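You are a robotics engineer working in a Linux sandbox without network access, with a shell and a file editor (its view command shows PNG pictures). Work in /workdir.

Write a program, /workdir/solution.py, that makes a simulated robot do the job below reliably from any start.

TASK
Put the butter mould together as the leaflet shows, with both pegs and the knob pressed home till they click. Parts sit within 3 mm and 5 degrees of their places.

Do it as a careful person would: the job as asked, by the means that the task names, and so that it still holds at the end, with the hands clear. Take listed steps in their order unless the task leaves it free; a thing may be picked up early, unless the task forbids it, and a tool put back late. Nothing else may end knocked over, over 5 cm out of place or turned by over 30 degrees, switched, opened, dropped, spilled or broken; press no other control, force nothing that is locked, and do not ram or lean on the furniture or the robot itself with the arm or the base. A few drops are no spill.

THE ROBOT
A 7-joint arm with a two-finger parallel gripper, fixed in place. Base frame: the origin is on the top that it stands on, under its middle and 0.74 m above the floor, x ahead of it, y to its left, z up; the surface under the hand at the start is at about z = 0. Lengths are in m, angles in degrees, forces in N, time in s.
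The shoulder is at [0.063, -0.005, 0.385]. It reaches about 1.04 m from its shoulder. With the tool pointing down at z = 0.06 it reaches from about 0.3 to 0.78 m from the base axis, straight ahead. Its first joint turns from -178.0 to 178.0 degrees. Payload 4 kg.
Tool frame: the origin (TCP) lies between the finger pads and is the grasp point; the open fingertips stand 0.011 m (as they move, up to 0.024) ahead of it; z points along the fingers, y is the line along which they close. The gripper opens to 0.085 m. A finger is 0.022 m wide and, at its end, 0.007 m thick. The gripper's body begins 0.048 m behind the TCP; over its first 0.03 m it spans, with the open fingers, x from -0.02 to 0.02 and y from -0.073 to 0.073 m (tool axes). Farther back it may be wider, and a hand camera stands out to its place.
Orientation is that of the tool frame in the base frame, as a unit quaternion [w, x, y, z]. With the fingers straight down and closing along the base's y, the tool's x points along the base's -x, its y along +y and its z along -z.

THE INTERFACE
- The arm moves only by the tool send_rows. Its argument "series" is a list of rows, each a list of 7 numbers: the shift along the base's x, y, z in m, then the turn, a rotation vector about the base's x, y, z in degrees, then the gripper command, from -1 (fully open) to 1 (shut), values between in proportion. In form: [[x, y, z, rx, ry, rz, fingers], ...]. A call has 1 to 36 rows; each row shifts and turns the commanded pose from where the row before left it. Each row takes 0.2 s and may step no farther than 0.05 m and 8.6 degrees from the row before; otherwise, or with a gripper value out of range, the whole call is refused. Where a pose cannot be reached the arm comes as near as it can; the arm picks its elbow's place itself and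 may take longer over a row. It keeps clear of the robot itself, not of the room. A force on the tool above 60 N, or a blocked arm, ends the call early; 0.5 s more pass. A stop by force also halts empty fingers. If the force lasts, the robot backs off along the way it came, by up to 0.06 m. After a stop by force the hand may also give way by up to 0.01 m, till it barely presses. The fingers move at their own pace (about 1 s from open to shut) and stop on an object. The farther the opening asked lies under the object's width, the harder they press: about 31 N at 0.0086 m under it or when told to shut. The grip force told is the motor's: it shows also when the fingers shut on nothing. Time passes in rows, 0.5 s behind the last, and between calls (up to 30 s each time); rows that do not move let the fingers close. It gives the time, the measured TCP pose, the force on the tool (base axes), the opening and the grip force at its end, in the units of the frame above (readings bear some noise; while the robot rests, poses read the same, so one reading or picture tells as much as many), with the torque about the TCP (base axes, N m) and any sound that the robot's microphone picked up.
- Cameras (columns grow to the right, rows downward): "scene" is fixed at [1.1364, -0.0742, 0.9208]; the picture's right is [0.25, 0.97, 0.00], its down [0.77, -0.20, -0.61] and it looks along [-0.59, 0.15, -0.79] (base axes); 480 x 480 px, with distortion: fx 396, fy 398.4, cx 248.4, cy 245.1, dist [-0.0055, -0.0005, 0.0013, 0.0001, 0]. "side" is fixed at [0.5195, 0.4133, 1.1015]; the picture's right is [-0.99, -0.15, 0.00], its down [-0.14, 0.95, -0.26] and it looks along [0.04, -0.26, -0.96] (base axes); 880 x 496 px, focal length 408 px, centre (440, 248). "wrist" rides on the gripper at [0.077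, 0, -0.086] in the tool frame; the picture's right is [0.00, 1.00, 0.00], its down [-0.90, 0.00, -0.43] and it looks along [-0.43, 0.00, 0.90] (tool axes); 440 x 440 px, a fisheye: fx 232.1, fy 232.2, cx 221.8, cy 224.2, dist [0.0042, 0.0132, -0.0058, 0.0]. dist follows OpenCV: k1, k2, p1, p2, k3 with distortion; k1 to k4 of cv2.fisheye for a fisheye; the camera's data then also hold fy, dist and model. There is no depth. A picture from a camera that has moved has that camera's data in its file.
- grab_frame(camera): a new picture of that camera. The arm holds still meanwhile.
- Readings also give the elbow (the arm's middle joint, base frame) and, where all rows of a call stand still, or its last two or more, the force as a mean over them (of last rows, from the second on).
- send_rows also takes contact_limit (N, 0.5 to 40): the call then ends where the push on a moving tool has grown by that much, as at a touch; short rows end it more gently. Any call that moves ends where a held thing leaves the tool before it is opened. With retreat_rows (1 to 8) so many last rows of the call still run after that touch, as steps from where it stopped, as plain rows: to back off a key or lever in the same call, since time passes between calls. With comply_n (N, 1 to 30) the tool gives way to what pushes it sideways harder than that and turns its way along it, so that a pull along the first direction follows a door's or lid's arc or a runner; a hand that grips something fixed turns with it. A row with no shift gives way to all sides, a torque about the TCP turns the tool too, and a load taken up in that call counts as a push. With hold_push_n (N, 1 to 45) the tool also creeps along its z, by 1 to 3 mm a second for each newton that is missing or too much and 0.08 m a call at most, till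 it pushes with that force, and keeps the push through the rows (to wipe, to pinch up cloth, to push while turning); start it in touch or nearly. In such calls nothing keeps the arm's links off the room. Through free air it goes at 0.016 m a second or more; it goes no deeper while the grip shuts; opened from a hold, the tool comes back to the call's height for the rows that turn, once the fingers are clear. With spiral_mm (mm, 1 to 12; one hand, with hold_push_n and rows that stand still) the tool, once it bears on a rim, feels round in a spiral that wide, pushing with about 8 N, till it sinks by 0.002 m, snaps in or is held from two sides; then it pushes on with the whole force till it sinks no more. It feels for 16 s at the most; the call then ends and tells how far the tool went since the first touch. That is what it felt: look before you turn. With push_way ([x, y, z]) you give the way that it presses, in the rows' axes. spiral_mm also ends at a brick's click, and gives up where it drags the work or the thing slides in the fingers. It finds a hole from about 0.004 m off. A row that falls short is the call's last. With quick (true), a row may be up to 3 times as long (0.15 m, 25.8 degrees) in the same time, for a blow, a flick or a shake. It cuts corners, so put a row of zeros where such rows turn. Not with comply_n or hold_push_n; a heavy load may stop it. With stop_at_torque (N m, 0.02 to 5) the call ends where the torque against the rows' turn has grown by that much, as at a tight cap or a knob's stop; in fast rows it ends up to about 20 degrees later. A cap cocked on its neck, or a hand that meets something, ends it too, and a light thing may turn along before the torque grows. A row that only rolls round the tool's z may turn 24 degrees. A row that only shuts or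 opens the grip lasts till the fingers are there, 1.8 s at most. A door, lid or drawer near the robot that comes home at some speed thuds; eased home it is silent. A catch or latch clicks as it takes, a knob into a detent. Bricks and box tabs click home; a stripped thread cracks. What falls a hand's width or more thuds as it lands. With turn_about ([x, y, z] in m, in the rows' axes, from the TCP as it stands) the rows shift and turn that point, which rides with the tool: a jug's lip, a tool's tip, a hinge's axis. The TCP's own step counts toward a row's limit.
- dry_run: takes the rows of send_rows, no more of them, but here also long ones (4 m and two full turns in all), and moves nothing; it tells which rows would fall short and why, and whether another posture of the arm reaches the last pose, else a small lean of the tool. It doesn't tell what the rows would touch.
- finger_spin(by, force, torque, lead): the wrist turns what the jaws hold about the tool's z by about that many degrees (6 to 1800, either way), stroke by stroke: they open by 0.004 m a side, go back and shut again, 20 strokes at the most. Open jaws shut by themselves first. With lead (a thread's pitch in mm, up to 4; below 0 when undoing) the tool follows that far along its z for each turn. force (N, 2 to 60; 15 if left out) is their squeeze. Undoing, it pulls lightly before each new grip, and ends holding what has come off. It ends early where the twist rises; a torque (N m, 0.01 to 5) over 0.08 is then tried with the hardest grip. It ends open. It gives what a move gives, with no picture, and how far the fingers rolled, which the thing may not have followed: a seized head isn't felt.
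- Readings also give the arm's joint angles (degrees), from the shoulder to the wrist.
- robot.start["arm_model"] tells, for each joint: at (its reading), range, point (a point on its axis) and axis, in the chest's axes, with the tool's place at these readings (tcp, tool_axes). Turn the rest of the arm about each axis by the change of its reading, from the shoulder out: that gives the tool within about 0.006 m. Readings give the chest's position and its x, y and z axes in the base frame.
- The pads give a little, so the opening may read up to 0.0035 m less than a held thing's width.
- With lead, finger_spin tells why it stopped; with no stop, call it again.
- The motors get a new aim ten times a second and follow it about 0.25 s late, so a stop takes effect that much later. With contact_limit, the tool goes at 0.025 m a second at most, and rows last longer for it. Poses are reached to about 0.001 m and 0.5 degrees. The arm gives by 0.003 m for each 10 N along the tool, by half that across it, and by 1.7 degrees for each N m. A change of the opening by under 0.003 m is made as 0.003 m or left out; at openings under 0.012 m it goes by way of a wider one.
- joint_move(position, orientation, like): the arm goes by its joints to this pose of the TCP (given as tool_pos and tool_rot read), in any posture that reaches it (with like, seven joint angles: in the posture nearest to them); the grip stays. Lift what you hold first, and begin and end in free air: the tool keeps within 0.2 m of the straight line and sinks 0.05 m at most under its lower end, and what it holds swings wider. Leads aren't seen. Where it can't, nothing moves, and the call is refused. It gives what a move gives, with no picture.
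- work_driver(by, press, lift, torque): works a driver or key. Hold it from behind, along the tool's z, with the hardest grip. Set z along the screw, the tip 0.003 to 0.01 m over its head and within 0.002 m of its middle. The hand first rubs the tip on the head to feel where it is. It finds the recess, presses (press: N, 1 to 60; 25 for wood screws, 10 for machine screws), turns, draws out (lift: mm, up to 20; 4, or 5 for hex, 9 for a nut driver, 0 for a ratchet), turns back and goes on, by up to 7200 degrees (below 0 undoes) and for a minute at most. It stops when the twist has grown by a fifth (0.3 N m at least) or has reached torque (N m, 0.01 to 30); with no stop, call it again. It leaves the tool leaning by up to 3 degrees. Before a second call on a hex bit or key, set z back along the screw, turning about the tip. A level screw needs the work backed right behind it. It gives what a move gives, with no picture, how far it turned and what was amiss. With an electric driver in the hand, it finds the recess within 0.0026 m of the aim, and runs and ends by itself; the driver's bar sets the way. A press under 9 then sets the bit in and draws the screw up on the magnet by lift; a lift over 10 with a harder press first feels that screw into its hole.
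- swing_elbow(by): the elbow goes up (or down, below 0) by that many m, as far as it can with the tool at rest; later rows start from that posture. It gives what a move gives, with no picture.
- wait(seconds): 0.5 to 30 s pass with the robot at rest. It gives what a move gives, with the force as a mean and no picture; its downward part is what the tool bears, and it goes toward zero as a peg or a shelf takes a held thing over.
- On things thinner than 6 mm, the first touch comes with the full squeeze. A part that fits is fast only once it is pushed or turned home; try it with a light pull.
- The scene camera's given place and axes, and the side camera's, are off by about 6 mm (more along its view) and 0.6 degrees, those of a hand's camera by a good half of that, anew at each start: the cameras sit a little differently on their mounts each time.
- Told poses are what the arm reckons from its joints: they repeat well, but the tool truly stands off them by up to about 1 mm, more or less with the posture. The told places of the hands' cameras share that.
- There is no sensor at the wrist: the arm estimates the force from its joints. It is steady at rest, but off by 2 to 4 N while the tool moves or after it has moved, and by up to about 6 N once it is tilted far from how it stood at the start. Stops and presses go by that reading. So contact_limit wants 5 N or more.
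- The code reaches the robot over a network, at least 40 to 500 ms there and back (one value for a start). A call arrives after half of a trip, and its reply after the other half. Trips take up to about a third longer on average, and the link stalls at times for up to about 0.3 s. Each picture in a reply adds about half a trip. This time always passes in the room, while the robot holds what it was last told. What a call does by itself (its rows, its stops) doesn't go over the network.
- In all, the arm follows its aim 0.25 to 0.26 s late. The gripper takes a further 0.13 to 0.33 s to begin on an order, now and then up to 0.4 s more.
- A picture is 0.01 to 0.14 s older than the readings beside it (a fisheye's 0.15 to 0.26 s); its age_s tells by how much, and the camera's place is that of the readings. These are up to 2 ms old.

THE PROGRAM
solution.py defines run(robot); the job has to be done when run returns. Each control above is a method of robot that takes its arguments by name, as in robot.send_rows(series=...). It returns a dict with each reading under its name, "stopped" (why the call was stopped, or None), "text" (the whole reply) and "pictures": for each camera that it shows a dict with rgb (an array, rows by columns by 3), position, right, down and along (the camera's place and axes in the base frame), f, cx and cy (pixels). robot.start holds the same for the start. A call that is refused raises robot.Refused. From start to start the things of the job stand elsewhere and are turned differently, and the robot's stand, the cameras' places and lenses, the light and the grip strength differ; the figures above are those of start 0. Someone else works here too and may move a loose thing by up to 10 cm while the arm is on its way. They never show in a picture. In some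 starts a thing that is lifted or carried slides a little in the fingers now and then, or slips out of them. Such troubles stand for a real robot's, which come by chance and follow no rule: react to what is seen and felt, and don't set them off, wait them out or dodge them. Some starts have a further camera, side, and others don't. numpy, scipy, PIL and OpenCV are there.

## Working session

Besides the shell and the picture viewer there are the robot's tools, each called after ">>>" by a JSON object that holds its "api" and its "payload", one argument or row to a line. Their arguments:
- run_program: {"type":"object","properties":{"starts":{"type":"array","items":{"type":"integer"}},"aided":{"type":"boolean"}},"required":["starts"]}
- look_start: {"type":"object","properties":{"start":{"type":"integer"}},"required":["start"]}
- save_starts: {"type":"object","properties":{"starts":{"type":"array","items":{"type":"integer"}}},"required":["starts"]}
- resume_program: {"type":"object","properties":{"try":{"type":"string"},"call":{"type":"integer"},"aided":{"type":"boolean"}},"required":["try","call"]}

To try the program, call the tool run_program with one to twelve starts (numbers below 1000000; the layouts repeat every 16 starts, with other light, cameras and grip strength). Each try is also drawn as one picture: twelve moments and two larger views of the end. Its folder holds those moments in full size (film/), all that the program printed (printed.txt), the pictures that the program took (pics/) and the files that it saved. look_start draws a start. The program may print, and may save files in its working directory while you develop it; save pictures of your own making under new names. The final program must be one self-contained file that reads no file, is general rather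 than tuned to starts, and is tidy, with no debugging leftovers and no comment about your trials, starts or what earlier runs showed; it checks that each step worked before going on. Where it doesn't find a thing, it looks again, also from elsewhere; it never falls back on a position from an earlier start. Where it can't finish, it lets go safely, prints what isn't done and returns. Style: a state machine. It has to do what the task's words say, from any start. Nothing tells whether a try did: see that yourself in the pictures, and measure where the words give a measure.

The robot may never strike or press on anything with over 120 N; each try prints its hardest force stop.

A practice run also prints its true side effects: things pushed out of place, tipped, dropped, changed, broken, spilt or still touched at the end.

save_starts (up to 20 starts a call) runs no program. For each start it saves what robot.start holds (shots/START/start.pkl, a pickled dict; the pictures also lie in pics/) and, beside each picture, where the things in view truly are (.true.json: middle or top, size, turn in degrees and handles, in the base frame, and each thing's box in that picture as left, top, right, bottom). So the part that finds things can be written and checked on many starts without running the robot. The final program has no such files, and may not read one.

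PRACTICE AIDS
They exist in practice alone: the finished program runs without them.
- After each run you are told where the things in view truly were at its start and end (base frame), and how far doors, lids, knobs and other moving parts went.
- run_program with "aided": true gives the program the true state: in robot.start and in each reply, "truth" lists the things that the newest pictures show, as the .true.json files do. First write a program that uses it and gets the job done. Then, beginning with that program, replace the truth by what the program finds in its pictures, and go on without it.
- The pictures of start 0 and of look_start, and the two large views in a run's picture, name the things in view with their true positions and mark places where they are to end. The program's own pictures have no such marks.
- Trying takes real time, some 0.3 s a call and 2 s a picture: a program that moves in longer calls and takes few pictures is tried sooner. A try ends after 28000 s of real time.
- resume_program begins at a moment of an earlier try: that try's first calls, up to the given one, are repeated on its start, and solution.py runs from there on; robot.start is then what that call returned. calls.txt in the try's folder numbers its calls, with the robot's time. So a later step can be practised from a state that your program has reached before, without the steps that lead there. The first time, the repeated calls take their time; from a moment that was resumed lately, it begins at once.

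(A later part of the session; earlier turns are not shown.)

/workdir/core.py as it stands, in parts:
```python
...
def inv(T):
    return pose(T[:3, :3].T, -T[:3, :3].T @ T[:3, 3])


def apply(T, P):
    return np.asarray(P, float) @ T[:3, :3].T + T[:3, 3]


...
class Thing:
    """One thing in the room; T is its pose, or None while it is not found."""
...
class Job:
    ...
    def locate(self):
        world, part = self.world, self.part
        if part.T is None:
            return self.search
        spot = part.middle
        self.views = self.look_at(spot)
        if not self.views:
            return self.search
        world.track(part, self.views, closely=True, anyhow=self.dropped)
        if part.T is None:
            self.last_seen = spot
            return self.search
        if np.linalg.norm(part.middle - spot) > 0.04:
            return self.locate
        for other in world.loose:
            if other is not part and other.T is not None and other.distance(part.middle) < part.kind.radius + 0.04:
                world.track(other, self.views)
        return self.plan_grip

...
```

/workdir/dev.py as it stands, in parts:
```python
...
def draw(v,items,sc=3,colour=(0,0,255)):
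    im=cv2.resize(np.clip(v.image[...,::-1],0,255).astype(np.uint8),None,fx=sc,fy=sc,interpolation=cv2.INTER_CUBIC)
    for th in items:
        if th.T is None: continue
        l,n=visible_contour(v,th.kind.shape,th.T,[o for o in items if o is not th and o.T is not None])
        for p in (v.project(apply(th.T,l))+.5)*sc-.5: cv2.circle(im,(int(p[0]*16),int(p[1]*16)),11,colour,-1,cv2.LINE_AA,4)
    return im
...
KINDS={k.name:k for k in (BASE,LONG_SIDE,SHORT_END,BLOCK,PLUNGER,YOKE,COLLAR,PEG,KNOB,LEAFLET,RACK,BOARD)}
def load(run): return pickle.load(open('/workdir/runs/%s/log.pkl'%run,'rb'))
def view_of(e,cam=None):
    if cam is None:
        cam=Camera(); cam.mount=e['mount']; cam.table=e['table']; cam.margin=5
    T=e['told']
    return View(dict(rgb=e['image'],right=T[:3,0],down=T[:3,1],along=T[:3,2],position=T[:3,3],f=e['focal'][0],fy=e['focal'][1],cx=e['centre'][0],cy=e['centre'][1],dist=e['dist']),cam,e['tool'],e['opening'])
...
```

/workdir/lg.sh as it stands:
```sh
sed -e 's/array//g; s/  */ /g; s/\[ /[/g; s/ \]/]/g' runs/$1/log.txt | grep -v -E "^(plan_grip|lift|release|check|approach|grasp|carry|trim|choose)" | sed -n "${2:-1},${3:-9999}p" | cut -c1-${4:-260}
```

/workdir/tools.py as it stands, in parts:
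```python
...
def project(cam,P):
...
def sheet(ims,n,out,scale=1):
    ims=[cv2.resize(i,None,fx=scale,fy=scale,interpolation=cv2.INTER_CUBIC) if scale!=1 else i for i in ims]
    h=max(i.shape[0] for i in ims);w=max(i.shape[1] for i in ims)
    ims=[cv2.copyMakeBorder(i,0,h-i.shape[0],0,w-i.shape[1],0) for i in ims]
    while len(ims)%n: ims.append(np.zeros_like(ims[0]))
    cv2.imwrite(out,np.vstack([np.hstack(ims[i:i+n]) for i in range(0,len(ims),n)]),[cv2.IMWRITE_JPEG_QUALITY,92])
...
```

```bash
cd /workdir && sh lg.sh 014_start11 1 330 200
```

```text
survey robot t0 pic 0
 swing False [90. 12. 0. 108. 0. 60. -0.] [62.5 12.2 -2.7 107.7 0.6 60.2 -0.6] None
 cpu 32.1
calibrate robot t25 pic 6
 mount [-0.4 4.64 5.05 -0.05 -0.1 -0.06]
locate carved block robot t82 pic 10
 track carved block 1.31 (([349.31, 318.9 , 18.]), ([-1.95, -1.53, 0.51]), 'tilt 0.0 yaw 134.2')
 track yoke 1.61 (([242.4 , 302.58, 22.]), ([-1.75, -0.51, 0.83]), 'tilt 0.0 yaw 134.1')
 track collar 1.50 (([348.01, 404.76, 14.]), ([-2.68, -0.92, 1.69]), 'tilt 0.0 yaw 0.0')
 track peg 1.73 (([429.74, 358.47, 30.4]), ([-2.14, -0.6 , -0.24]), 'tilt 0.0 yaw 0.0')
 plan 2.3 direct True w 0.051000000000000004 open 0.061000000000000006 tilt 0 tcp [-0. 0. 30.97]
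 send 17 {'contact_limit': 8} t111 off [-0.27 -0.23 -0.16 -0.11 0.04 -0.35] F [-0.9 -1. 0.9] w61.2 gf 0.1 
 send 1 {} t113 off [-0.14 -0.01 0.12 0.05 -0.02 -0.17] F [-0.8 -0.9 1.] w51.3 gf 35.9 
 part SLID vs plan [0.27 0.05 1.55 -0.02 -0.99 -0.36] sup 0.34 loose 0.65 [0.1 0. 1.6 -0. -1. -0.3]
align carved block robot t128 pic 14
 part vs plan [0.3 0.01 1.54 -0.02 -1.03 -0.34] sup 0.47 loose 0.54 [-0.3 -0. 1.2 -0. 3.5 -0.4]
 mould True [0.2 0.01 0.02 0.02] sup 0.72 0.72
 part vs plan [0.31 0. 1.53 -0.01 -1.02 -0.31] sup 0.41 loose 0.49 [0.1 -0.2 -1.3 0.1 1.5 -0.2]
 mould True [0.08 0.18 0.11 -0.] sup 0.67 0.66
 part vs plan [0.29 0.01 1.53 -0.01 -1.01 -0.3] sup 0.38 loose 0.47 [0.4 -0.1 -2.4 0. -1. -0.3]
 mould True [-0.01 -0.04 0.03 0.01] sup 0.62 0.62
insert carved block robot t133 pic 17
 send 8 {'contact_limit': 8} t137 off [0.06 -0.15 -0.06 0.12 -0.01 -0.08] F [0.8 -1.1 0.5] w51.3 gf 36.0 
 lowered [0. 0.] -0.1
 at [0.1 -0.02 -0.06 0.1 0.07 -0.08] [20.7 49.6 1.3 107.3 -0.6 22.5 -59.9]
 mould True [0.05 -0.36 0. -0.04] sup 0.74 0.74
 check 0.55 [-1.06 -0.42 0.04 0.05 -0.84 -0.28]
locate long side robot t142 pic 18
 track long side 1.53 (([675.53, -93.94, 40.]), ([-1.65, 0.97, 1.29]), 'tilt 0.0 yaw 139.9')
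 track long side 1.55 (([710.35, -52.73, 40.]), ([-1.49, 0.83, 1.35]), 'tilt 0.0 yaw 139.9')
 track short end 1.55 (([745.03, -11.41, 37.]), ([-1.58, 0.92, 1.22]), 'tilt 0.0 yaw 139.9')
 plan 0.2 direct True w 0.012 open 0.022 tilt 0 tcp [-0. 0. 63.5]
 send 17 {'contact_limit': 8} t164 off [-0.24 -0.02 0.1 -0.11 0.04 -0.25] F [-1.3 -1.1 -0.1] w21.6 gf 0.0 
 send 1 {} t165 off [-0.02 -0.01 0.25 -0.05 0.02 0.38] F [-0.9 -2. 1.2] w12.0 gf 37.1 
 part SLID vs plan [0.59 -0.28 1.33 -0.08 -0.13 -0.37] sup 0.33 loose 0.56 [0.5 -0.2 1.3 -0.1 -0.1 -0.4]
align long side robot t174 pic 22
 part vs plan [0.64 -0.29 1.33 -0.08 -0.13 -0.34] sup 0.54 loose 0.55 [0.3 -0.1 -1. -0.2 -0. 0.2]
 mould True [-0.27 0.27 -0.11 0.02] sup 0.72 0.72
 part vs plan [0.65 -0.29 1.32 -0.08 -0.13 -0.34] sup 0.54 loose 0.59 [0.2 -0.1 -0.2 -0. 0.3 0.1]
 mould True [0.04 -0.08 0.11 0.01] sup 0.71 0.71
 part vs plan [0.62 -0.26 1.33 -0.07 -0.13 -0.34] sup 0.44 loose 0.50 [0.1 0. -1.3 0. 0.3 0.4]
 mould True [0.11 0.14 0.08 0.02] sup 0.66 0.66
insert long side robot t178 pic 25
 send 15 {'contact_limit': 8} t184 off [0.1 0.07 -0.27 -0.07 0.19 -0.2] F [0. -0.6 -2.1] w12.0 gf 37.2 
 lowered [0. 0.] -0.3
 at [-0.08 -0.09 -0.27 -0.18 0.1 -0.2] [22.2 47.6 1.3 101. -1.6 31.4 -60.8]
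 mould True [0.06 -0.22 -0.21 -0.04] sup 0.73 0.73
 check 0.59 [-1.02 -0.06 0.72 -0.04 0.38 -0.29]
locate long side robot t190 pic 26
 track long side 1.52 (([709.96, -52.67, 40.]), ([-0.4 , 0.06, -0.01]), 'tilt 0.0 yaw 140.0')
 track short end 1.65 (([743.8 , -10.33, 37.]), ([-1.22, 1.09, -0.01]), 'tilt 0.0 yaw 139.9')
 track short end 1.37 (([778.68, 30.88, 37.]), ([-2.67, 1.97, 0.79]), 'tilt 0.0 yaw 139.8')
 plan 0.2 direct True w 0.012 open 0.022 tilt 0 tcp [-0. 0. 63.5]
 send 17 {'contact_limit': 8} t209 off [-0.32 0.62 -0.1 -0.08 -0.21 0.12] F [0.1 -0.2 -0.3] w21.9 gf 0.0 
 send 1 {} t210 off [0.04 0.21 0.15 0.04 0.11 0.06] F [-0.9 -0.2 -1.5] w12.0 gf 36.9 
 part vs plan [0.25 -0.11 0.03 -0.03 0.01 -0.31] sup 0.45 loose 0.55 [0.5 -0.1 1.9 -0. -0.4 -0.3]
align long side robot t220 pic 30
 part SLID vs plan [0.75 -0.09 0.68 -0.12 -0.62 -0.16] sup 0.44 loose 0.59 [0.3 0. 0.7 -0.1 -0.6 0.1]
 mould True [-0.03 0.4 -0.11 -0.] sup 0.61 0.63
 part vs plan [0.8 -0.1 0.68 -0.11 -0.65 -0.22] sup 0.57 loose 0.59 [0.2 -0. -0.2 0. -0.1 -0.2]
 mould True [-0.14 -0.34 0.22 0.03] sup 0.63 0.63
 part vs plan [0.77 -0.1 0.68 -0.11 -0.63 -0.25] sup 0.58 loose 0.56 [-0. -0. -0.2 -0. 0.2 -0.1]
 mould True [0.44 0.29 -0.2 -0.03] sup 0.61 0.62
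insert long side robot t224 pic 33
 send 15 {'contact_limit': 8} t230 off [-0.03 -0.27 -0.22 0.06 0.16 -0.25] F [-0.4 -1.7 -0.3] w12.0 gf 37.1 
 lowered [0. 0.] -0.2
 at [-0.03 -0.29 -0.22 -0.06 0.17 -0.25] [18.6 43.9 1.6 112.6 -1.9 23.1 -56.4]
 mould True [-0.35 -0.41 0.09 -0.07] sup 0.66 0.67
 check 0.65 [-0.72 -0.71 0.31 -0.54 0.09 -0.36]
locate short end robot t236 pic 34
 track short end 1.55 (([744.45, -10.57, 37.]), ([0.64, -0.24, -0.]), 'tilt 0.0 yaw 140.1')
 track short end 1.63 (([779.71, 30.38, 37.]), ([1.03, -0.5 , -0.]), 'tilt 0.0 yaw 140.1')
 plan 2.8 direct True w 0.012 open 0.022 tilt 0 tcp [-0. 0. 59.5]
 send 16 {'contact_limit': 8} t256 off [-0.21 -0.14 -0.7 -0.15 -0.07 -0.12] F [0.8 -0.9 -0.9] w22.5 gf 0.0 
 send 1 {} t257 off [-0.21 -0.07 -0.45 -0.07 -0.03 -0.06] F [0.4 -0.9 -1.] w12.0 gf 36.5 
 part SLID vs plan [0.94 -0.14 -1.97 -0.08 -0.12 -0.55] sup 0.23 loose 0.57 [0.9 -0.1 -2. -0.1 -0.1 -0.5]
lay_down short end robot t261 pic 38
 send 18 {'contact_limit': 6} t272 off [0.35 -0.47 4.17 -0.02 0.04 -0.1] F [-1.3 0.7 0.9] w12.0 gf 37.5 STOP stopped in row 18: the force on the tool changed by as much as was asked; the commanded po 
locate short end robot t277 pic 38
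 track short end 1.82 (([500.75, -89.92, 29.]), ([0.42, 0.56, -1.17]), 'tilt 0.0 yaw 134.3')
 plan 2.7 direct True w 0.012 open 0.022 tilt 0 tcp [-0. 0. 59.5]
 send 17 {'contact_limit': 8} t301 off [-0.15 -0.32 0.3 -0.04 -0.11 -0.04] F [-0.6 0.2 -0.9] w21.6 gf 0.0 
 send 1 {} t302 off [-0.07 -0.16 0.15 -0.02 -0.05 -0.02] F [-0.6 0. -0.8] w12.0 gf 36.7 
 part SLID vs plan [-0.32 -0.13 -0.58 -0.08 -0.15 -0.62] sup 0.46 loose 0.65 [-0.4 -0.1 -0.6 -0.1 -0.1 -0.6]
align short end robot t312 pic 42
 part SLID vs plan [-0.61 0.04 0.82 0.03 0.72 0.2] sup 0.16 loose 0.70 [-0.1 0.1 1.4 0.1 0.9 0.8]
 mould True [-0.14 0.1 -0.05 0.06] sup 0.64 0.64
 part SLID vs plan [-0.28 -0.04 1.32 -0.02 0.82 -0.2] sup 0.52 loose 0.73 [0.4 -0.1 0.5 -0. 0.1 -0.4]
 mould True [0.13 0.01 0.09 -0.01] sup 0.62 0.62
 part vs plan [-0.33 -0.06 1.32 -0.03 0.82 -0.26] sup 0.71 loose 0.74 [-0.2 -0. 0.1 -0. 0. -0.2]
 mould True [0.11 -0.06 0.02 0.01] sup 0.57 0.57
insert short end robot t317 pic 45
 send 36 {'contact_limit': 8} t327 off [0.14 0.11 -0.48 -0.1 -0.11 0.03] F [-0.9 0.2 -0.4] w12.0 gf 37.1 
 send 4 {'contact_limit': 8} t328 off [0.43 -0.08 -0.52 -0.1 -0.12 0.03] F [-1. -0.6 -1.1] w12.0 gf 36.6 
 lowered [0. 0.] -0.5
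 at [-0.21 0.54 -0.52 0.16 -0. 0.03] [13.5 47.9 -0.6 99.5 1.8 33.2 34.]
 mould True [-0.05 0.06 0.07 -0.02] sup 0.58 0.57
 check 0.69 [-0.24 0.23 0.79 -0.02 0.15 -0.23]
locate short end robot t334 pic 46
 track short end 1.61 (([779.51, 30.02, 37.]), ([-0.19, -0.36, 0.]), 'tilt 0.0 yaw 140.1')
 plan 3.5 direct True w 0.012 open 0.022 tilt 7 tcp [2.28 0. 63.35]
 send 17 {'contact_limit': 8} t359 off [0.42 1.38 -0.25 0.16 0. 0.08] F [-0.7 0. -0.9] w21.9 gf 0.0 
 send 1 {} t360 off [0.21 0.69 -0.12 0.08 0. 0.04] F [-0.5 0.3 -0.4] w12.0 gf 37.1 
 part SLID vs plan [-1.05 0.21 3.27 0.19 0.39 0.36] sup 0.50 loose 0.71 [-1. 0.1 3.3 0.2 0.4 0.4]
align short end robot t374 pic 50
 part SLID vs plan [-0.5 0.17 -1.21 0.22 0.15 -0.09] sup 0.45 loose 0.71 [0.5 -0.1 -4.5 0. -0.2 -0.4]
 mould True [-0.26 -0.35 0.09 -0.03] sup 0.59 0.59
 part vs plan [-0.55 0.19 -1.2 0.22 0.14 -0.04] sup 0.57 loose 0.69 [-1.1 0. 1.5 0. -1. 0.2]
 mould True [-0.01 0.01 -0.06 -0.02] sup 0.58 0.57
 part vs plan [-0.53 0.18 -1.19 0.22 0.14 -0.03] sup 0.58 loose 0.64 [-0.2 -0. 0.7 -0.1 -0.3 0.1]
 mould True [-0.04 -0.03 0.18 -0.02] sup 0.52 0.52
insert short end robot t379 pic 53
 send 36 {'contact_limit': 8} t389 off [0.1 -0.22 -0.53 0.29 -0.19 0.12] F [-1.2 -0.5 -0.7] w12.0 gf 36.7 
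 send 4 {'contact_limit': 8} t391 off [0. -0.41 0.71 0.2 0.02 0.17] F [-0.4 0. 1.7] w12.0 gf 36.9 
 lowered [0. 0.] 0.7
 at [-0.16 -0.12 0.7 0.15 -0.14 0.17] [27.9 46.5 -0.1 103.7 4.8 36.9 17.6]
 mould True [0.06 -0.13 -0.08 -0.06] sup 0.54 0.55
 check 0.71 [0.06 -0.01 0.21 0.01 -0.33 -0.09]
locate plunger robot t396 pic 54
 track plunger 1.65 (([182.53, 482.58, 43.5]), ([-2.2 , -0.75, -1.06]), 'tilt 0.0 yaw 45.9')
 track yoke 1.75 (([242.47, 302.3 , 22.]), ([0.07, -0.28, -0.]), 'tilt 0.0 yaw 134.0')
 plan 1.7 direct True w 0.016 open 0.026000000000000002 tilt 0 tcp [0. 0. 79.45]
 send 17 {'contact_limit': 8} t416 off [0.34 0.05 0.25 -0.11 0.04 0.03] F [-1. -1. -0.4] w26.1 gf 0.0 
 send 1 {} t418 off [0.17 -0.07 0.02 0.46 0.06 -0.09] F [-1.3 -0.9 -1.1] w15.9 gf 37.3 
 part vs plan [-0.23 0.06 -0.05 -0.14 -0.17 -0.05] sup 0.65 loose 0.72 [0.7 0.1 -0.3 -0.2 -1.2 -0.]
align plunger robot t428 pic 58
 part SLID vs plan [1.49 0.04 -0.56 -0.02 -0.53 0.11] sup 0.32 loose 0.54 [1.6 -0. -0.5 0.1 -0.4 0.1]
 mould True [-0.06 0.57 -0.24 0.15] sup 0.70 0.71
 part vs plan [1.44 0.03 -0.56 -0.01 -0.49 0.11] sup 0.50 loose 0.51 [-0.3 -0. 0.2 0. 0.3 0.]
 mould True [0.19 -0.15 0.06 0.01] sup 0.70 0.70
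 part vs plan [1.49 0.03 -0.55 0. -0.49 0.12] sup 0.45 loose 0.50 [-0.3 -0.1 0.8 0.2 0.4 0.1]
 mould True [-0.12 0.06 -0.14 -0.03] sup 0.68 0.68
insert plunger robot t432 pic 61
 send 32 {'contact_limit': 8} t441 off [0.54 0.01 0.41 0.13 0.05 0.08] F [-0.6 -0.4 3.4] w15.9 gf 37.1 
 lowered [0. 0.] 0.4
 at [0.24 0.45 0.41 0.07 0.12 0.08] [18.9 41.2 -0.1 106.7 -0.6 31.6 31.5]
 at [-0.08 -0.09 0.41 0.07 0.12 0.08] [18.9 41.2 -0.1 106.9 -0.6 31.5 31.4]
 mould True [0.08 0.1 0.08 0.04] sup 0.70 0.70
 check 0.64 [0.2 0.56 0.04 0.65 -0.19 -0.54]
locate yoke robot t449 pic 62
 track yoke 1.60 (([242.86, 302.34, 22.01]), ([0.4 , 0.04, 0.01]), 'tilt 0.0 yaw 134.1')
 track collar 0.00 None
 plan 4.0 direct True w 0.05 open 0.060000000000000005 tilt 0 tcp [-0. 0. 23.15]
 send 16 {'contact_limit': 8} t471 off [0.57 0.2 0.13 0.09 0.21 0.24] F [0.3 -0.9 -0.6] w60.0 gf 0.1 
 send 1 {} t472 off [0.08 0.2 0.07 0.04 0.1 0.17] F [-1.4 -0.2 -0.1] w50.1 gf 36.9 
 part vs plan [-0.22 -0.31 -0.17 0.04 0.12 0.04] sup 0.61 loose 0.64 [-0.4 -0.3 -0.7 0.3 0. 0.]
align yoke robot t491 pic 66
 part vs plan [0.03 -0.03 0.02 0. -0.01 0.04] sup 0.43 loose 0.55 [0.3 0.6 -0.7 -0.3 -0.2 0.1]
 mould True [-0.02 -0.12 -0.05 0.03] sup 0.69 0.70
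 part SLID vs plan [-0.07 0.69 -1.31 -0.35 -0.05 0.07] sup 0.37 loose 0.60 [-0.1 0.7 -1.3 -0.3 -0. 0.1]
 mould True [-0.03 -0.02 -0.01 -0.03] sup 0.67 0.65
 part vs plan [-0.07 0.65 -1.21 -0.34 -0.11 0.1] sup 0.66 loose 0.70 [-0.1 -0.1 0.5 0. -0.1 0.1]
 mould True [-0.21 0.09 -0.05 0.02] sup 0.67 0.68
insert yoke robot t496 pic 69
 send 31 {'contact_limit': 8} t505 off [0.83 -0. 1.39 0.08 -0.27 -0.15] F [-1.9 -0.3 1.2] w50.1 gf 36.8 
 lowered [0. 0.] 1.4
 at [0.7 0.63 1.4 0.24 -0.15 -0.15] [18.8 43. -0.6 106.1 0.8 31. 119.6]
 at [-0.14 -0.23 1.79 0.05 0.02 -0.26] [18.9 42.9 -0.6 106.1 0.9 31.3 119.5]
 mould True [0.2 -0.01 0.06 -0.01] sup 0.61 0.61
 check 0.73 [-0.01 0.38 0.28 0.04 -0.23 0.01]
locate peg robot t512 pic 70
 track peg 1.49 (([428.81, 358.33, 30.4]), ([-0.93, -0.13, -0.]), 'tilt 0.0 yaw -111.6')
 plan 1.8 direct True w 0.018000000000000002 open 0.028000000000000004 tilt 0 tcp [-0. 0. 50.4]
 cpu 5.0
 send 17 {'contact_limit': 8} t543 off [-0. 0.52 0.3 0. 0. 0.24] F [-1. 1. -1.4] w27.6 gf 0.0 
 send 1 {} t544 off [-0. 0.26 0.15 0. 0. 0.12] F [-1. 1. -1.3] w17.7 gf 37.0 
 part vs plan [0.2 -0.02 0.05 0.01 0.01 -0.] sup 0.47 loose 0.50 [0.4 -0. 0.2 0. -0.1 -0.]
align peg robot t554 pic 74
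 part vs plan [0.21 0.01 0.05 -0.01 0.01 -0.] sup 0.63 loose 0.66 [0.8 0. -0.7 -0. -0.7 -0.]
 mould True [-0.09 0.29 0.16 -0.24] sup 0.61 0.61
 part SLID vs plan [3.9 0.01 -2.01 -0.04 -6.88 -0.01] sup 0.43 loose 0.59 [2. 0. -2.2 -0. -6.9 -0.]
 mould True [0.07 -0.3 0.11 0.18] sup 0.60 0.60
 part SLID vs plan [6.51 -0.04 -4.13 -0.07 -10.94 -0.03] sup 0.39 loose 0.55 [1.4 -0. -2.4 -0. -4.1 -0.]
 mould True [-0.05 -0.31 -0.07 -0.02] sup 0.72 0.71
insert peg robot t558 pic 77
 send 16 {'contact_limit': 8} t562 off [0.48 -0. 23.67 0.07 0.41 -0.01] F [-0.6 0.3 0.2] w17.7 gf 36.5 STOP stopped in row 4: the force on the tool changed by as much as was asked; the commanded pos 
 lowered [0. 0.] 31.7
 send 18 {'contact_limit': 8} t566 off [-0.22 0.2 23.37 0.11 -0.1 -0.06] F [-1. -1.3 -0.3] w17.7 gf 37.0 STOP stopped in row 6: the force on the tool changed by as much as was asked; the commanded pos
 lowered [1.6 0.] 31.4
 send 18 {'contact_limit': 8} t570 off [0.08 0.01 23.27 0.02 -0.16 -0.05] F [0.1 -1.3 1.5] w17.7 gf 36.7 STOP stopped in row 7: the force on the tool changed by as much as was asked; the commanded pos
 lowered [0.8 1.39] 31.3
 send 17 {'contact_limit': 8} t573 off [0.28 -0.19 23.37 0.02 -0.16 -0.05] F [-0.7 -1.1 -0.2] w17.7 gf 37.2 STOP stopped in row 6: the force on the tool changed by as much as was asked; the commanded 
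 lowered [-0.8 1.39] 31.4
 send 17 {'contact_limit': 8} t577 off [-0.12 0.4 23.77 -0.03 0.36 0.06] F [0.1 -2.3 -0.2] w17.7 gf 36.1 STOP stopped in row 6: the force on the tool changed by as much as was asked; the commanded pos
 lowered [-1.6 0.] 31.8
 send 18 {'contact_limit': 8} t580 off [0.58 -0.12 23.77 0.02 -0.16 -0.05] F [-0.9 -1.8 -0.9] w17.7 gf 36.8 STOP stopped in row 6: the force on the tool changed by as much as was asked; the commanded 
 lowered [-0.8 -1.39] 31.8
 send 18 {'contact_limit': 8} t584 off [-0.22 0.28 23.57 0.02 -0.16 -0.05] F [-1.2 -0.9 -0.9] w17.7 gf 36.9 STOP stopped in row 6: the force on the tool changed by as much as was asked; the commanded 
 lowered [0.8 -1.39] 31.6
 send 18 {'contact_limit': 8} t588 off [-0.72 -0.1 23.57 0.04 0.25 0.01] F [-1.1 -2.4 0.3] w17.7 gf 37.3 STOP stopped in row 6: the force on the tool changed by as much as was asked; the commanded pos
 lowered [3.1 0.] 31.6
 send 18 {'contact_limit': 8} t591 off [0.37 0.37 23.17 -0.4 -0.14 0.02] F [-0.5 -1.6 -0.5] w17.7 gf 36.6 STOP stopped in row 6: the force on the tool changed by as much as was asked; the commanded po
 lowered [2.51 1.82] 31.2
 send 17 {'contact_limit': 8} t595 off [0.42 0.05 22.67 0.03 0.26 0.07] F [-0.9 -1.5 -1.4] w17.7 gf 36.8 STOP stopped in row 6: the force on the tool changed by as much as was asked; the commanded pos
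 lowered [0.96 2.95] 30.7
 send 17 {'contact_limit': 8} t599 off [0.24 0.05 23.07 0.02 -0.16 -0.05] F [-0.8 -0.7 -2.] w17.7 gf 36.4 STOP stopped in row 6: the force on the tool changed by as much as was asked; the commanded po
 lowered [-0.96 2.95] 31.1
 send 17 {'contact_limit': 8} t602 off [-0.11 0.07 23.47 0.03 0.26 0.07] F [-0.9 -0.1 -1.8] w17.7 gf 36.4 STOP stopped in row 5: the force on the tool changed by as much as was asked; the commanded po
 lowered [-2.51 1.82] 31.5
 send 18 {'contact_limit': 8} t606 off [0.38 0.1 23.77 0.08 -0.26 -0.05] F [-0.7 -0.3 -0.8] w17.7 gf 36.6 STOP stopped in row 6: the force on the tool changed by as much as was asked; the commanded po
 lowered [-3.1 0.] 31.8
 send 18 {'contact_limit': 8} t609 off [-0.41 -0.18 23.77 0.03 0.26 0.07] F [-1.8 -0.8 -0.6] w17.7 gf 36.6 STOP stopped in row 6: the force on the tool changed by as much as was asked; the commanded p
 lowered [-2.51 -1.82] 31.8
 send 17 {'contact_limit': 8} t613 off [0.44 -0.06 23.87 0.02 -0.16 -0.05] F [-3. 0.4 -0.4] w17.7 gf 36.8 STOP stopped in row 5: the force on the tool changed by as much as was asked; the commanded po
 lowered [-0.96 -2.95] 31.9
 send 18 {'contact_limit': 8} t617 off [0.12 0.04 23.77 0.03 0.26 0.07] F [-1.5 -1. -0.7] w17.7 gf 37.3 STOP stopped in row 5: the force on the tool changed by as much as was asked; the commanded pos 
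 lowered [0.96 -2.95] 31.8
 send 18 {'contact_limit': 8} t620 off [-0.03 0.12 23.67 0.08 -0.26 -0.05] F [-1.6 0.4 -0.4] w17.7 gf 37.5 STOP stopped in row 6: the force on the tool changed by as much as was asked; the commanded p
 lowered [2.51 -1.82] 31.7
 at [0.64 2.94 47.35 0.2 0.18 -0.05] [21. 46.3 10.2 84.7 1.4 56.1 -129.8]
align peg robot t622 pic 77
 part SLID vs plan [5.64 -0.04 -5.06 -0.1 -8.76 -0.04] sup 0.28 loose 0.63 [-0.2 0. -0.7 -0. 2.2 -0.]
 mould True [-0.03 0.19 -0.11 -0.04] sup 0.65 0.64
 part vs plan [5.69 -0.03 -5.05 -0.1 -8.77 -0.03] sup 0.57 loose 0.59 [1.5 0. -2. -0. -2.4 0.]
 mould True [-0.05 0.07 0.16 0.04] sup 0.62 0.62
 part SLID vs plan [8.78 -0.01 -6.96 -0.13 -12.69 -0.04] sup 0.43 loose 0.57 [1.8 0. -2.3 -0. -3.9 -0.]
 mould True [-0. 0.03 -0.01 0.02] sup 0.62 0.62
insert peg robot t627 pic 80
 send 2 {} t628 off [0.64 0.58 2.95 -0.22 -0.11 -0.03] F [-0.4 -0.7 5.3] w17.7 gf 37.1 
 send 18 {'contact_limit': 8} t631 off [0.04 0.17 26.35 0.18 0.15 0.12] F [-1.7 -0.9 1.] w17.7 gf 36.7 STOP stopped in row 5: the force on the tool changed by as much as was asked; the commanded pos 
 lowered [0. 0.] 34.3
 send 19 {'contact_limit': 8} t635 off [-0.06 0.37 25.95 -0.18 0.06 0.05] F [-1.8 -0.6 -0.3] w17.7 gf 36.7 STOP stopped in row 6: the force on the tool changed by as much as was asked; the commanded p
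 lowered [1.6 0.] 33.9
 send 19 {'contact_limit': 8} t638 off [0.04 -0.31 26.05 0.25 0.05 0.13] F [-2.1 -1.5 -1.3] w17.7 gf 36.6 STOP stopped in row 6: the force on the tool changed by as much as was asked; the commanded po
 lowered [0.8 1.39] 34.0
 send 19 {'contact_limit': 8} t642 off [-0.56 -0.01 26.25 -0.18 0.06 0.05] F [-1.3 -1.9 -1.2] w17.7 gf 36.5 STOP stopped in row 6: the force on the tool changed by as much as was asked; the commanded 
 lowered [-0.8 1.39] 34.2
 send 19 {'contact_limit': 8} t646 off [0.64 0.17 26.25 -0.18 0.06 0.05] F [-2. -1.6 0.] w17.7 gf 36.9 STOP stopped in row 6: the force on the tool changed by as much as was asked; the commanded pos 
 lowered [-1.6 0.] 34.2
 send 19 {'contact_limit': 8} t649 off [0.14 0.16 26.15 0.22 0.01 -0.38] F [-1.1 -0.9 -2.5] w17.7 gf 36.5 STOP stopped in row 6: the force on the tool changed by as much as was asked; the commanded po
 lowered [-0.8 -1.39] 34.1
 send 19 {'contact_limit': 8} t653 off [0.14 -0.14 25.95 -0.27 -0. 0.06] F [-1.5 -0.6 -1.6] w17.7 gf 37.5 STOP stopped in row 6: the force on the tool changed by as much as was asked; the commanded po
 lowered [0.8 -1.39] 33.9
 send 19 {'contact_limit': 8} t657 off [-0.16 0.57 25.75 0.24 0.05 0.03] F [-1.1 -0.8 -0.4] w17.7 gf 37.3 STOP stopped in row 6: the force on the tool changed by as much as was asked; the commanded po
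 lowered [3.1 0.] 33.7
 send 19 {'contact_limit': 8} t660 off [0.44 -0.05 25.25 -0.27 -0. 0.06] F [-0.1 -1.5 -1.1] w17.7 gf 36.4 STOP stopped in row 6: the force on the tool changed by as much as was asked; the commanded po
 lowered [2.51 1.82] 33.2
 send 19 {'contact_limit': 8} t664 off [0.19 -0.47 25.35 0.24 0.05 0.03] F [-0.3 -1.5 -1.2] w17.7 gf 36.6 STOP stopped in row 6: the force on the tool changed by as much as was asked; the commanded po
 lowered [0.96 2.95] 33.3
 send 19 {'contact_limit': 8} t668 off [-0.6 0.43 25.15 -0.09 -0.29 0.08] F [-1.4 -1.4 0.6] w17.7 gf 37.4 STOP stopped in row 6: the force on the tool changed by as much as was asked; the commanded po
 lowered [-0.96 2.95] 33.1
 send 19 {'contact_limit': 8} t671 off [0.25 -0.35 25.25 -0.04 0.28 0.02] F [-0.4 -0.3 0.3] w17.7 gf 37.0 STOP stopped in row 6: the force on the tool changed by as much as was asked; the commanded po
 lowered [-2.51 1.82] 33.2
 send 19 {'contact_limit': 8} t675 off [-0.26 0.47 25.45 -0.09 -0.29 0.08] F [-1.6 0.6 -0.3] w17.7 gf 36.5 STOP stopped in row 6: the force on the tool changed by as much as was asked; the commanded p
 lowered [-3.1 0.] 33.4
 send 19 {'contact_limit': 8} t678 off [0.25 -0.5 25.15 0. 0.16 -0.23] F [-2.9 -1.6 -0.6] w17.7 gf 36.9 STOP stopped in row 6: the force on the tool changed by as much as was asked; the commanded pos 
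 lowered [-2.51 -1.82] 33.1
 send 19 {'contact_limit': 8} t682 off [0. 0.72 25.25 -0. 0.05 0.3] F [-1.8 -1. -1.1] w17.7 gf 37.1 STOP stopped in row 6: the force on the tool changed by as much as was asked; the commanded pos 
 lowered [-0.96 -2.95] 33.2
 send 18 {'contact_limit': 8} t686 off [0.59 0.12 24.95 -0.03 -0. -0.21] F [-1.3 -2.4 -1.5] w17.7 gf 36.8 STOP stopped in row 6: the force on the tool changed by as much as was asked; the commanded po
 lowered [0.96 -2.95] 32.9
 send 19 {'contact_limit': 8} t690 off [-0.26 0.2 24.85 -0. 0.05 0.3] F [-1.6 -1. -0.6] w17.7 gf 36.4 STOP stopped in row 6: the force on the tool changed by as much as was asked; the commanded pos 
 lowered [2.51 -1.82] 32.8
 at [1.48 3.1 47.55 0.12 0.01 0.32] [23.7 47.7 13.8 83.2 -0.2 57.8 -128.7]
align peg robot t691 pic 80
 part SLID vs plan [6.62 -0.07 -7.97 -0.1 -8.29 -0.07] sup 0.06 loose 0.60 [-0.5 -0. -0.4 0. 4.4 -0.]
 mould True [0.15 -0.13 -0.12 -0.08] sup 0.60 0.60
 part vs plan [6.61 -0.04 -7.97 -0.11 -8.29 -0.06] sup 0.55 loose 0.56 [0.5 0. -1.2 -0.1 -2.4 0.]
 mould True [0.11 -0.19 0.18 0.07] sup 0.61 0.61
 part vs plan [6.63 -0.05 -7.97 -0.11 -8.3 -0.07] sup 0.56 loose 0.56 [0.4 -0. -1.2 -0. -3.1 -0.]
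 mould True [-0.11 0.09 -0.13 0.03] sup 0.58 0.58
insert peg robot t696 pic 83
 send 18 {'contact_limit': 8} t700 off [1.12 1.14 24.74 0.15 -0.13 0.07] F [-2.2 -1.1 -2.] w17.7 gf 37.5 STOP stopped in row 6: the force on the tool changed by as much as was asked; the commanded pos
 lowered [0. 0.] 32.7
 send 19 {'contact_limit': 8} t704 off [0.12 -0.26 24.34 0.08 -0.03 0.06] F [-0.7 -0.7 -1.2] w17.7 gf 37.3 STOP stopped in row 7: the force on the tool changed by as much as was asked; the commanded p
 lowered [1.6 0.] 32.3
 send 18 {'contact_limit': 8} t708 off [-0.38 0.25 23.94 0.02 0.07 0.06] F [-0.3 -1.7 -0.8] w17.7 gf 36.9 STOP stopped in row 6: the force on the tool changed by as much as was asked; the commanded po
 lowered [0.8 1.39] 31.9
 send 18 {'contact_limit': 8} t711 off [0.12 0.35 24.04 0.02 0.07 0.06] F [-1.3 -0.1 -1.4] w17.7 gf 36.8 STOP stopped in row 6: the force on the tool changed by as much as was asked; the commanded pos
 lowered [-0.8 1.39] 32.0
 send 18 {'contact_limit': 8} t715 off [0.42 0.24 23.54 0.02 0.05 -0.1] F [-0.8 -0.6 -1.3] w17.7 gf 36.6 STOP stopped in row 6: the force on the tool changed by as much as was asked; the commanded pos
 lowered [-1.6 0.] 31.5
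 send 18 {'contact_limit': 8} t719 off [0.02 -0.48 23.34 0.02 0.05 -0.1] F [-0.7 -0.2 -0.5] w17.7 gf 37.0 STOP stopped in row 6: the force on the tool changed by as much as was asked; the commanded po
 lowered [-0.8 -1.39] 31.3
 send 17 {'contact_limit': 8} t722 off [-0.28 -0.28 23.14 0.02 0.07 0.06] F [0.1 0.5 0.8] w17.7 gf 36.7 STOP stopped in row 5: the force on the tool changed by as much as was asked; the commanded pos 
 lowered [0.8 -1.39] 31.1
 send 18 {'contact_limit': 8} t726 off [0.22 -0.06 23.04 0.02 0.07 0.06] F [-0.6 -0.7 0.1] w17.7 gf 36.8 STOP stopped in row 6: the force on the tool changed by as much as was asked; the commanded pos
 lowered [3.1 0.] 31.0
 send 17 {'contact_limit': 8} t730 off [0.41 0.42 22.34 0.02 0.07 0.06] F [-1.2 -1.1 -0.8] w17.7 gf 36.8 STOP stopped in row 6: the force on the tool changed by as much as was asked; the commanded pos
 lowered [2.51 1.82] 30.3
 send 17 {'contact_limit': 8} t734 off [-0.04 0.09 21.64 -0.08 0. -0.03] F [-0.9 -0.6 -1.3] w17.7 gf 36.8 STOP stopped in row 7: the force on the tool changed by as much as was asked; the commanded po
 lowered [0.96 2.95] 29.6
 send 17 {'contact_limit': 8} t737 off [0.38 0.49 20.44 -0.15 -0.32 -0.07] F [-0.3 -0.7 -1.3] w17.7 gf 37.0 STOP stopped in row 7: the force on the tool changed by as much as was asked; the commanded 
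 lowered [-0.96 2.95] 28.4
 send 16 {'contact_limit': 8} t741 off [-0.57 -0.68 20.14 -0.14 0.1 -0.04] F [-0.7 0.5 -0.1] w17.7 gf 37.2 STOP stopped in row 6: the force on the tool changed by as much as was asked; the commanded p
 lowered [-2.51 1.82] 28.1
 send 15 {'contact_limit': 8} t744 off [0.52 0.54 19.94 -0.14 0.09 -0.1] F [-1.4 -0.3 0.1] w17.7 gf 36.9 STOP stopped in row 5: the force on the tool changed by as much as was asked; the commanded pos
 lowered [-3.1 0.] 27.9
 send 15 {'contact_limit': 8} t748 off [-0.07 0.06 19.54 0.28 0.08 -0.11] F [-1.1 -0.7 1.5] w17.7 gf 36.8 STOP stopped in row 6: the force on the tool changed by as much as was asked; the commanded po
 lowered [-2.51 -1.82] 27.5
 send 15 {'contact_limit': 8} t752 off [0.28 -0.01 15.44 -0.09 -0.42 -0.07] F [-0.8 -0.4 -0.2] w17.7 gf 36.5 STOP stopped in row 10: the force on the tool changed by as much as was asked; the commande
 lowered [-0.96 -2.95] 23.4
 send 12 {'contact_limit': 8} t756 off [-0.54 0.19 14.34 -0.57 0.38 0.21] F [-0.2 1.6 1.] w17.7 gf 36.9 STOP stopped in row 6: the force on the tool changed by as much as was asked; the commanded pos 
 lowered [0.96 -2.95] 22.3
 send 11 {'contact_limit': 8} t760 off [0.21 -0.54 14.64 0.44 0.06 0.14] F [-1.5 -0.2 0.4] w17.7 gf 36.3 STOP stopped in row 4: the force on the tool changed by as much as was asked; the commanded pos
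 lowered [2.51 -1.82] 22.6
 at [0.79 3.57 46.81 -0.24 0.37 0.14] [22.1 45.8 14.3 86.8 -5. 53.2 -123.7]
align peg robot t761 pic 83
 part SLID vs plan [4.88 0.01 -9.23 -0.19 -1.77 -0.02] sup 0.14 loose 0.35 [0.8 0.1 -0.7 -0.1 6.5 0.]
 mould True [-0.01 -0.6 -0.08 -0.14] sup 0.50 0.50
 part vs plan [4.89 -0.03 -9.22 -0.18 -1.78 -0.03] sup 0.29 loose 0.32 [-4. -0.1 0.4 0.1 4.9 0.]
 mould True [-0.28 0.8 0.05 0.07] sup 0.47 0.48
 part vs plan [4.91 -0.02 -9.22 -0.18 -1.78 -0.03] sup 0.32 loose 0.32 [0.6 -0. -0.7 -0. -2.3 -0.]
 mould True [0.18 0.16 0.01 0.04] sup 0.49 0.49
insert peg robot t766 pic 86
 send 16 {'contact_limit': 8} t771 off [0.1 0.43 16.9 -0.27 -0.08 0.13] F [-0.2 0.7 -0.9] w17.7 gf 36.6 STOP stopped in row 8: the force on the tool changed by as much as was asked; the commanded pos 
 lowered [0. 0.] 24.9
 send 14 {'contact_limit': 8} t775 off [-0.4 -0.37 16.5 0.34 0.02 -0.38] F [-1.2 -0.9 -1.5] w17.7 gf 37.1 STOP stopped in row 6: the force on the tool changed by as much as was asked; the commanded po
 lowered [1.6 0.] 24.5
 send 14 {'contact_limit': 8} t778 off [-0.1 -0.36 15.6 -0.23 0.08 0.03] F [-0.2 -0.2 -1.5] w17.7 gf 37.2 STOP stopped in row 7: the force on the tool changed by as much as was asked; the commanded po
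 lowered [0.8 1.39] 23.6
 send 13 {'contact_limit': 8} t782 off [0.2 0.04 14.3 0.12 0.16 0.03] F [0.2 -1.2 -0.7] w17.7 gf 36.9 STOP stopped in row 7: the force on the tool changed by as much as was asked; the commanded pos 
 lowered [-0.8 1.39] 22.3
 send 12 {'contact_limit': 8} t786 off [0.2 0.73 11.1 0.12 0.16 0.03] F [-0.6 0.3 -1.2] w17.7 gf 36.9 STOP stopped in row 9: the force on the tool changed by as much as was asked; the commanded pos 
 lowered [-1.6 0.] 19.1
 send 10 {'contact_limit': 8} t791 off [0.6 1.32 5.6 -0.27 -0.09 -0.12] F [-1.7 1.4 0.6] w17.7 gf 36.3 STOP stopped in row 10: the force on the tool changed by as much as was asked; the commanded po 
 lowered [-0.8 -1.39] 13.6
 at [0.3 -0.03 13.62 0.19 -0.21 -0.12] [18.7 46.3 11.9 93.3 -10.1 42.3 -118.3]
press peg robot t796 pic 86
 send 1 {} t801 off [-0.26 -0. -0.09 -0.09 -0.07 0.02] F [-0.6 -1.2 -0.5] w0.0 gf 24.8 
 send 35 {'contact_limit': 30} t808 off [5.88 -2.41 29.31 0.32 -0.92 -0.29] F [-0.8 -0.3 0.9] w0.0 gf 26.5 STOP stopped in row 27: the force on the tool changed by as much as was asked; the commanded 
 send 4 {'hold_push_n': 45, 'push_way': [0, 0, -1]} t809 off [7.3 -2.2 -0.4 0.22 -1.16 -0.] F [-6.1 -5.2 40.3] w0.0 gf 26.4 
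 send 4 {'hold_push_n': 45, 'push_way': [0, 0, -1]} t811 off [1.9 1.2 0. 0.13 -0.34 0.] F [-4.1 -3.6 43.9] w0.0 gf 24.6 
 send 8 {} t813 off [-9.12 0.39 -26.49 -0.26 1.57 -0.13] F [-0.1 -1.2 -1.4] w0.0 gf 24.7 
 mould True [-0.24 -0.22 0.01 0.01] sup 0.54 0.54
 check 0.14 [-0.56 -1.32 0.29 0.05 -0.01 0.]
locate peg robot t815 pic 87
 track peg 1.52 (([510.48, 420.96, 9.77]), ([-2.25, -0.12, 1.9]), 'tilt 90.3 yaw 112.2')
 plan 13.2 direct True w 0.018000000000000002 open 0.028000000000000004 tilt 45 tcp [18.67 0. 43.18]
 send 16 {'contact_limit': 8} t844 off [0.18 0.71 0.25 -0.24 0.07 0.08] F [-2.2 -0.8 -0.2] w27.6 gf 0.0 
```

View /workdir/start0/pics/000_scene.png

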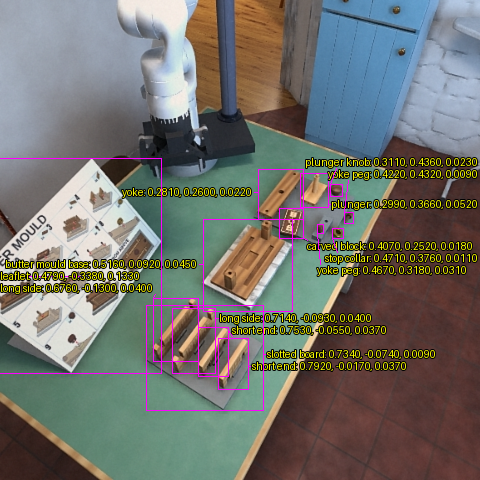

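```bash
cd /workdir && cat tools.py; cat > t11.py <<'E'
from dev import *
import tools,sys
L=load(sys.argv[1]); ims=[]
for n in map(int,sys.argv[2:]):
    e=L[n]; v=view_of(e); k=KINDS[e['part']]
    vv=view_of(e); vv.image=e['image'].astype(np.float32)
    im=draw(vv,[Thing(k,e['tool']@inv(e['plan_grip']))],4)
    raw=draw(vv,[],4)
    c=(v.project(apply(e['tool']@inv(e['plan_grip']),k.middle))*4).astype(int)
    h=260 if k.round else 420
    crop=lambda I: cv2.getRectSubPix(I,(2*h,2*h),(float(c[0]),float(c[1])))
    im=crop(im); cv2.putText(im,str(n),(5,25),0,1,(255,255,0),2)
    ims+=[cv2.resize(im,(520,520),interpolation=cv2.INTER_AREA)]
tools.sheet(ims,3,'/workdir/v/a.jpg',1)
E
python t11.py 014_start11 73 74 75 76 77 79 82 83 85
```

```text
import numpy as np, cv2, pickle
def project(cam,P):
    P=np.asarray(P,float)-cam['position']
    x=P@cam['right'];y=P@cam['down'];z=P@cam['along']
    fx=cam['f'];fy=cam.get('fy',fx);d=cam.get('dist')
    if cam.get('model')=='fisheye':
        r=np.hypot(x,y);th=np.arctan2(r,z);t2=th*th
        s=th*(1+t2*(d[0]+t2*(d[1]+t2*(d[2]+t2*d[3]))))/np.maximum(r,1e-12)
        return np.stack([cam['cx']+fx*x*s,cam['cy']+fy*y*s],-1)
    x=x/z;y=y/z
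    if d is not None:
        r2=x*x+y*y;k=1+r2*(d[0]+r2*(d[1]+r2*d[4]))
        x,y=x*k+2*d[2]*x*y+d[3]*(r2+2*x*x),y*k+d[2]*(r2+2*y*y)+2*d[3]*x*y
    return np.stack([cam['cx']+fx*x,cam['cy']+fy*y],-1)
def plane(cam,o,u,v,w,h,res):
    a=(np.arange(int(w/res))+.5)*res-w/2;b=(np.arange(int(h/res))+.5)*res-h/2
    P=np.asarray(o)+a[None,:,None]*np.asarray(u)+b[:,None,None]*np.asarray(v)
    q=project(cam,P).astype(np.float32)
    return cv2.remap(np.ascontiguousarray(cam['rgb'][...,::-1]),q[...,0],q[...,1],cv2.INTER_CUBIC)
def sheet(ims,n,out,scale=1):
    ims=[cv2.resize(i,None,fx=scale,fy=scale,interpolation=cv2.INTER_CUBIC) if scale!=1 else i for i in ims]
    h=max(i.shape[0] for i in ims);w=max(i.shape[1] for i in ims)
    ims=[cv2.copyMakeBorder(i,0,h-i.shape[0],0,w-i.shape[1],0) for i in ims]
    while len(ims)%n: ims.append(np.zeros_like(ims[0]))
    cv2.imwrite(out,np.vstack([np.hstack(ims[i:i+n]) for i in range(0,len(ims),n)]),[cv2.IMWRITE_JPEG_QUALITY,92])
def bgr(c): return np.ascontiguousarray(c['rgb'][...,::-1])
def crop(cam,tgt,w,n=300):
    # virtual pinhole view toward tgt, upright, w metres wide
    tgt=np.asarray(tgt,float); al=tgt-cam['position']; al/=np.linalg.norm(al)
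    r=np.cross(al,[0,0,1.]); r/=np.linalg.norm(r); d=np.cross(al,r)
    return plane(cam,tgt,r,d,w,w,w/n*0.9999)
```

View /workdir/v/a.jpg

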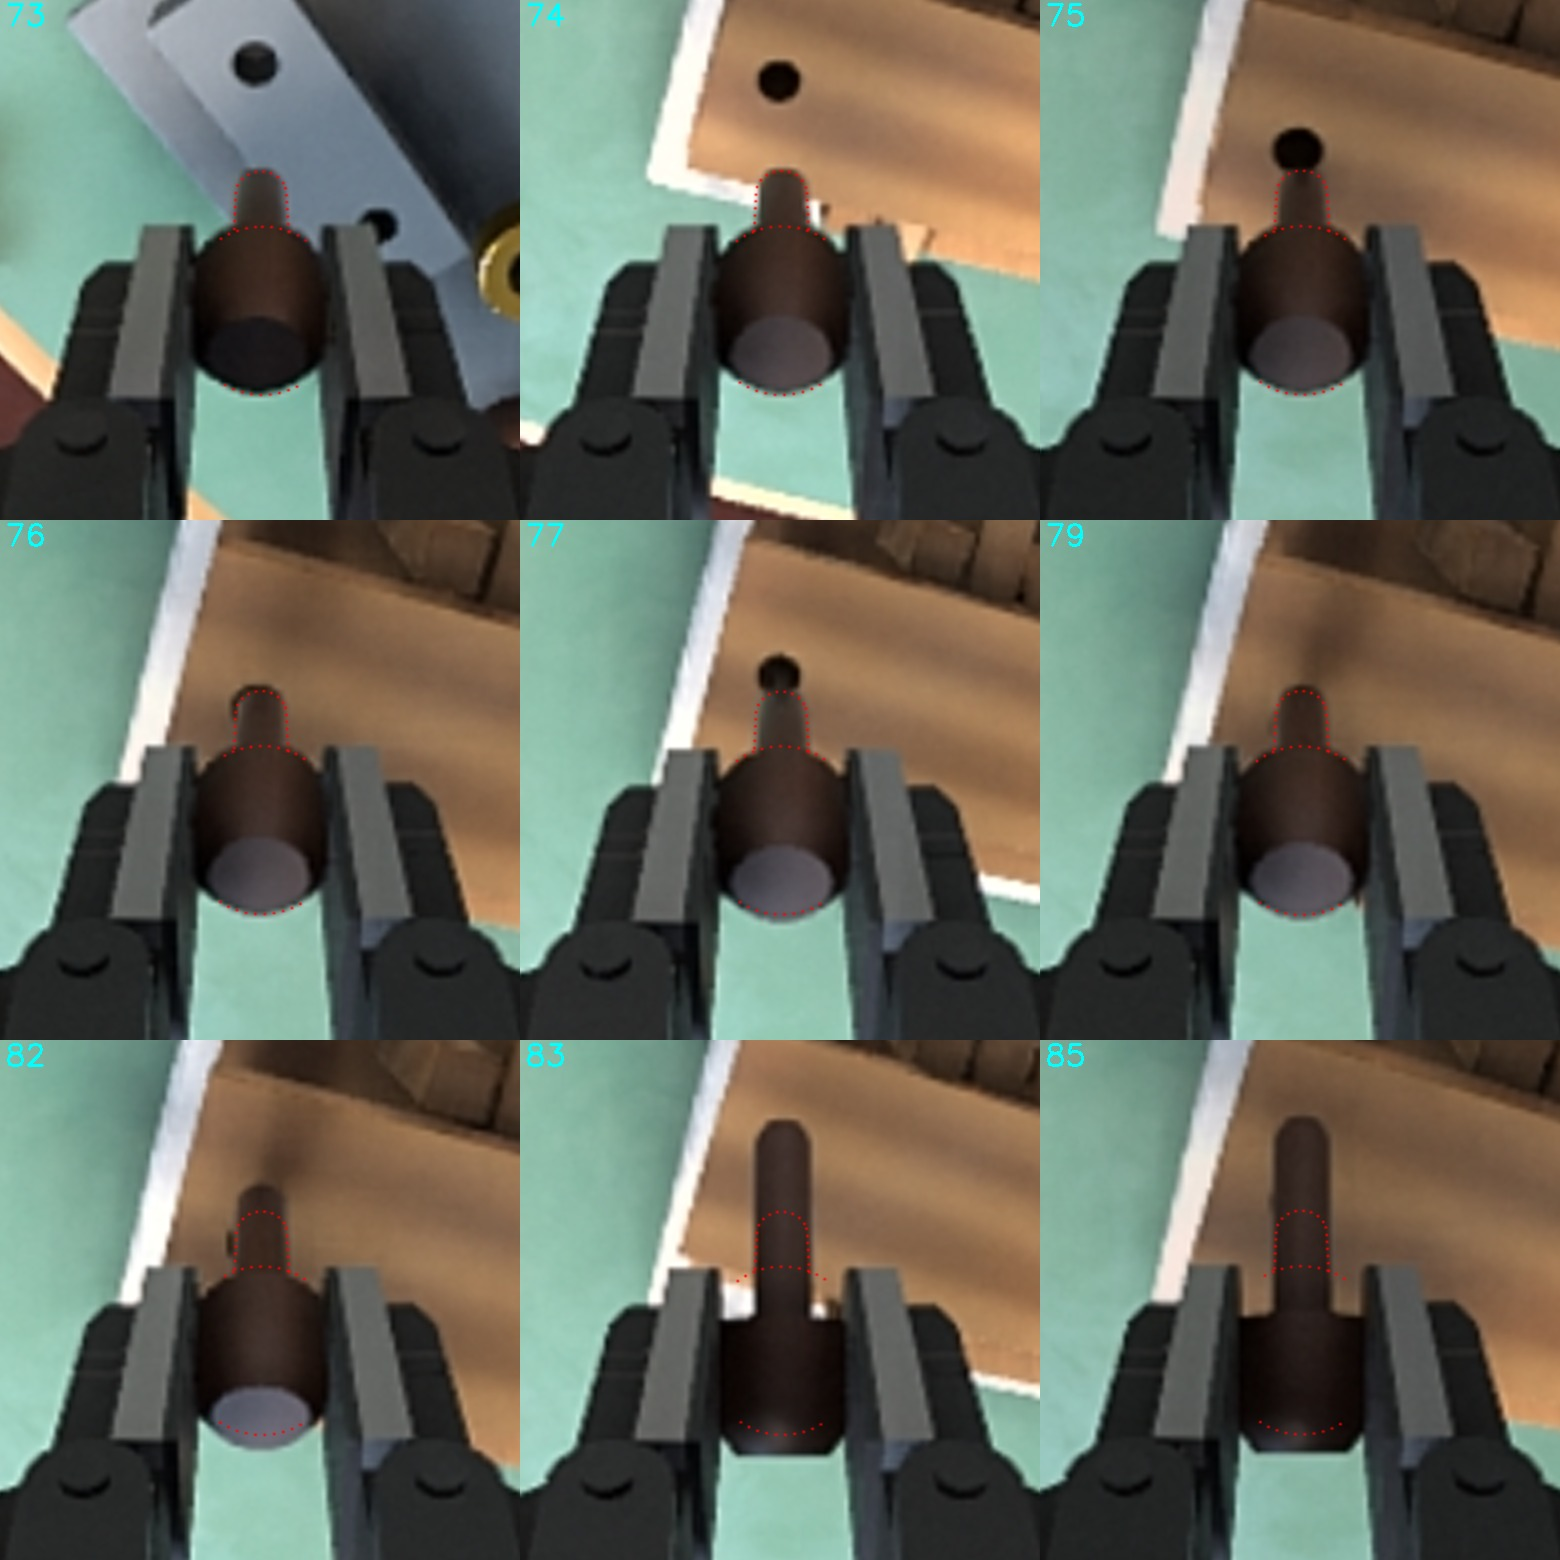

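```bash
cd /workdir && python t11.py 014_start11 13 14 21 22 30 37 41 42 49 && cp v/a.jpg v/b.jpg && python t11.py 014_start11 50 51 57 58 59 65 66 67 68
```

```text
(no output)
```

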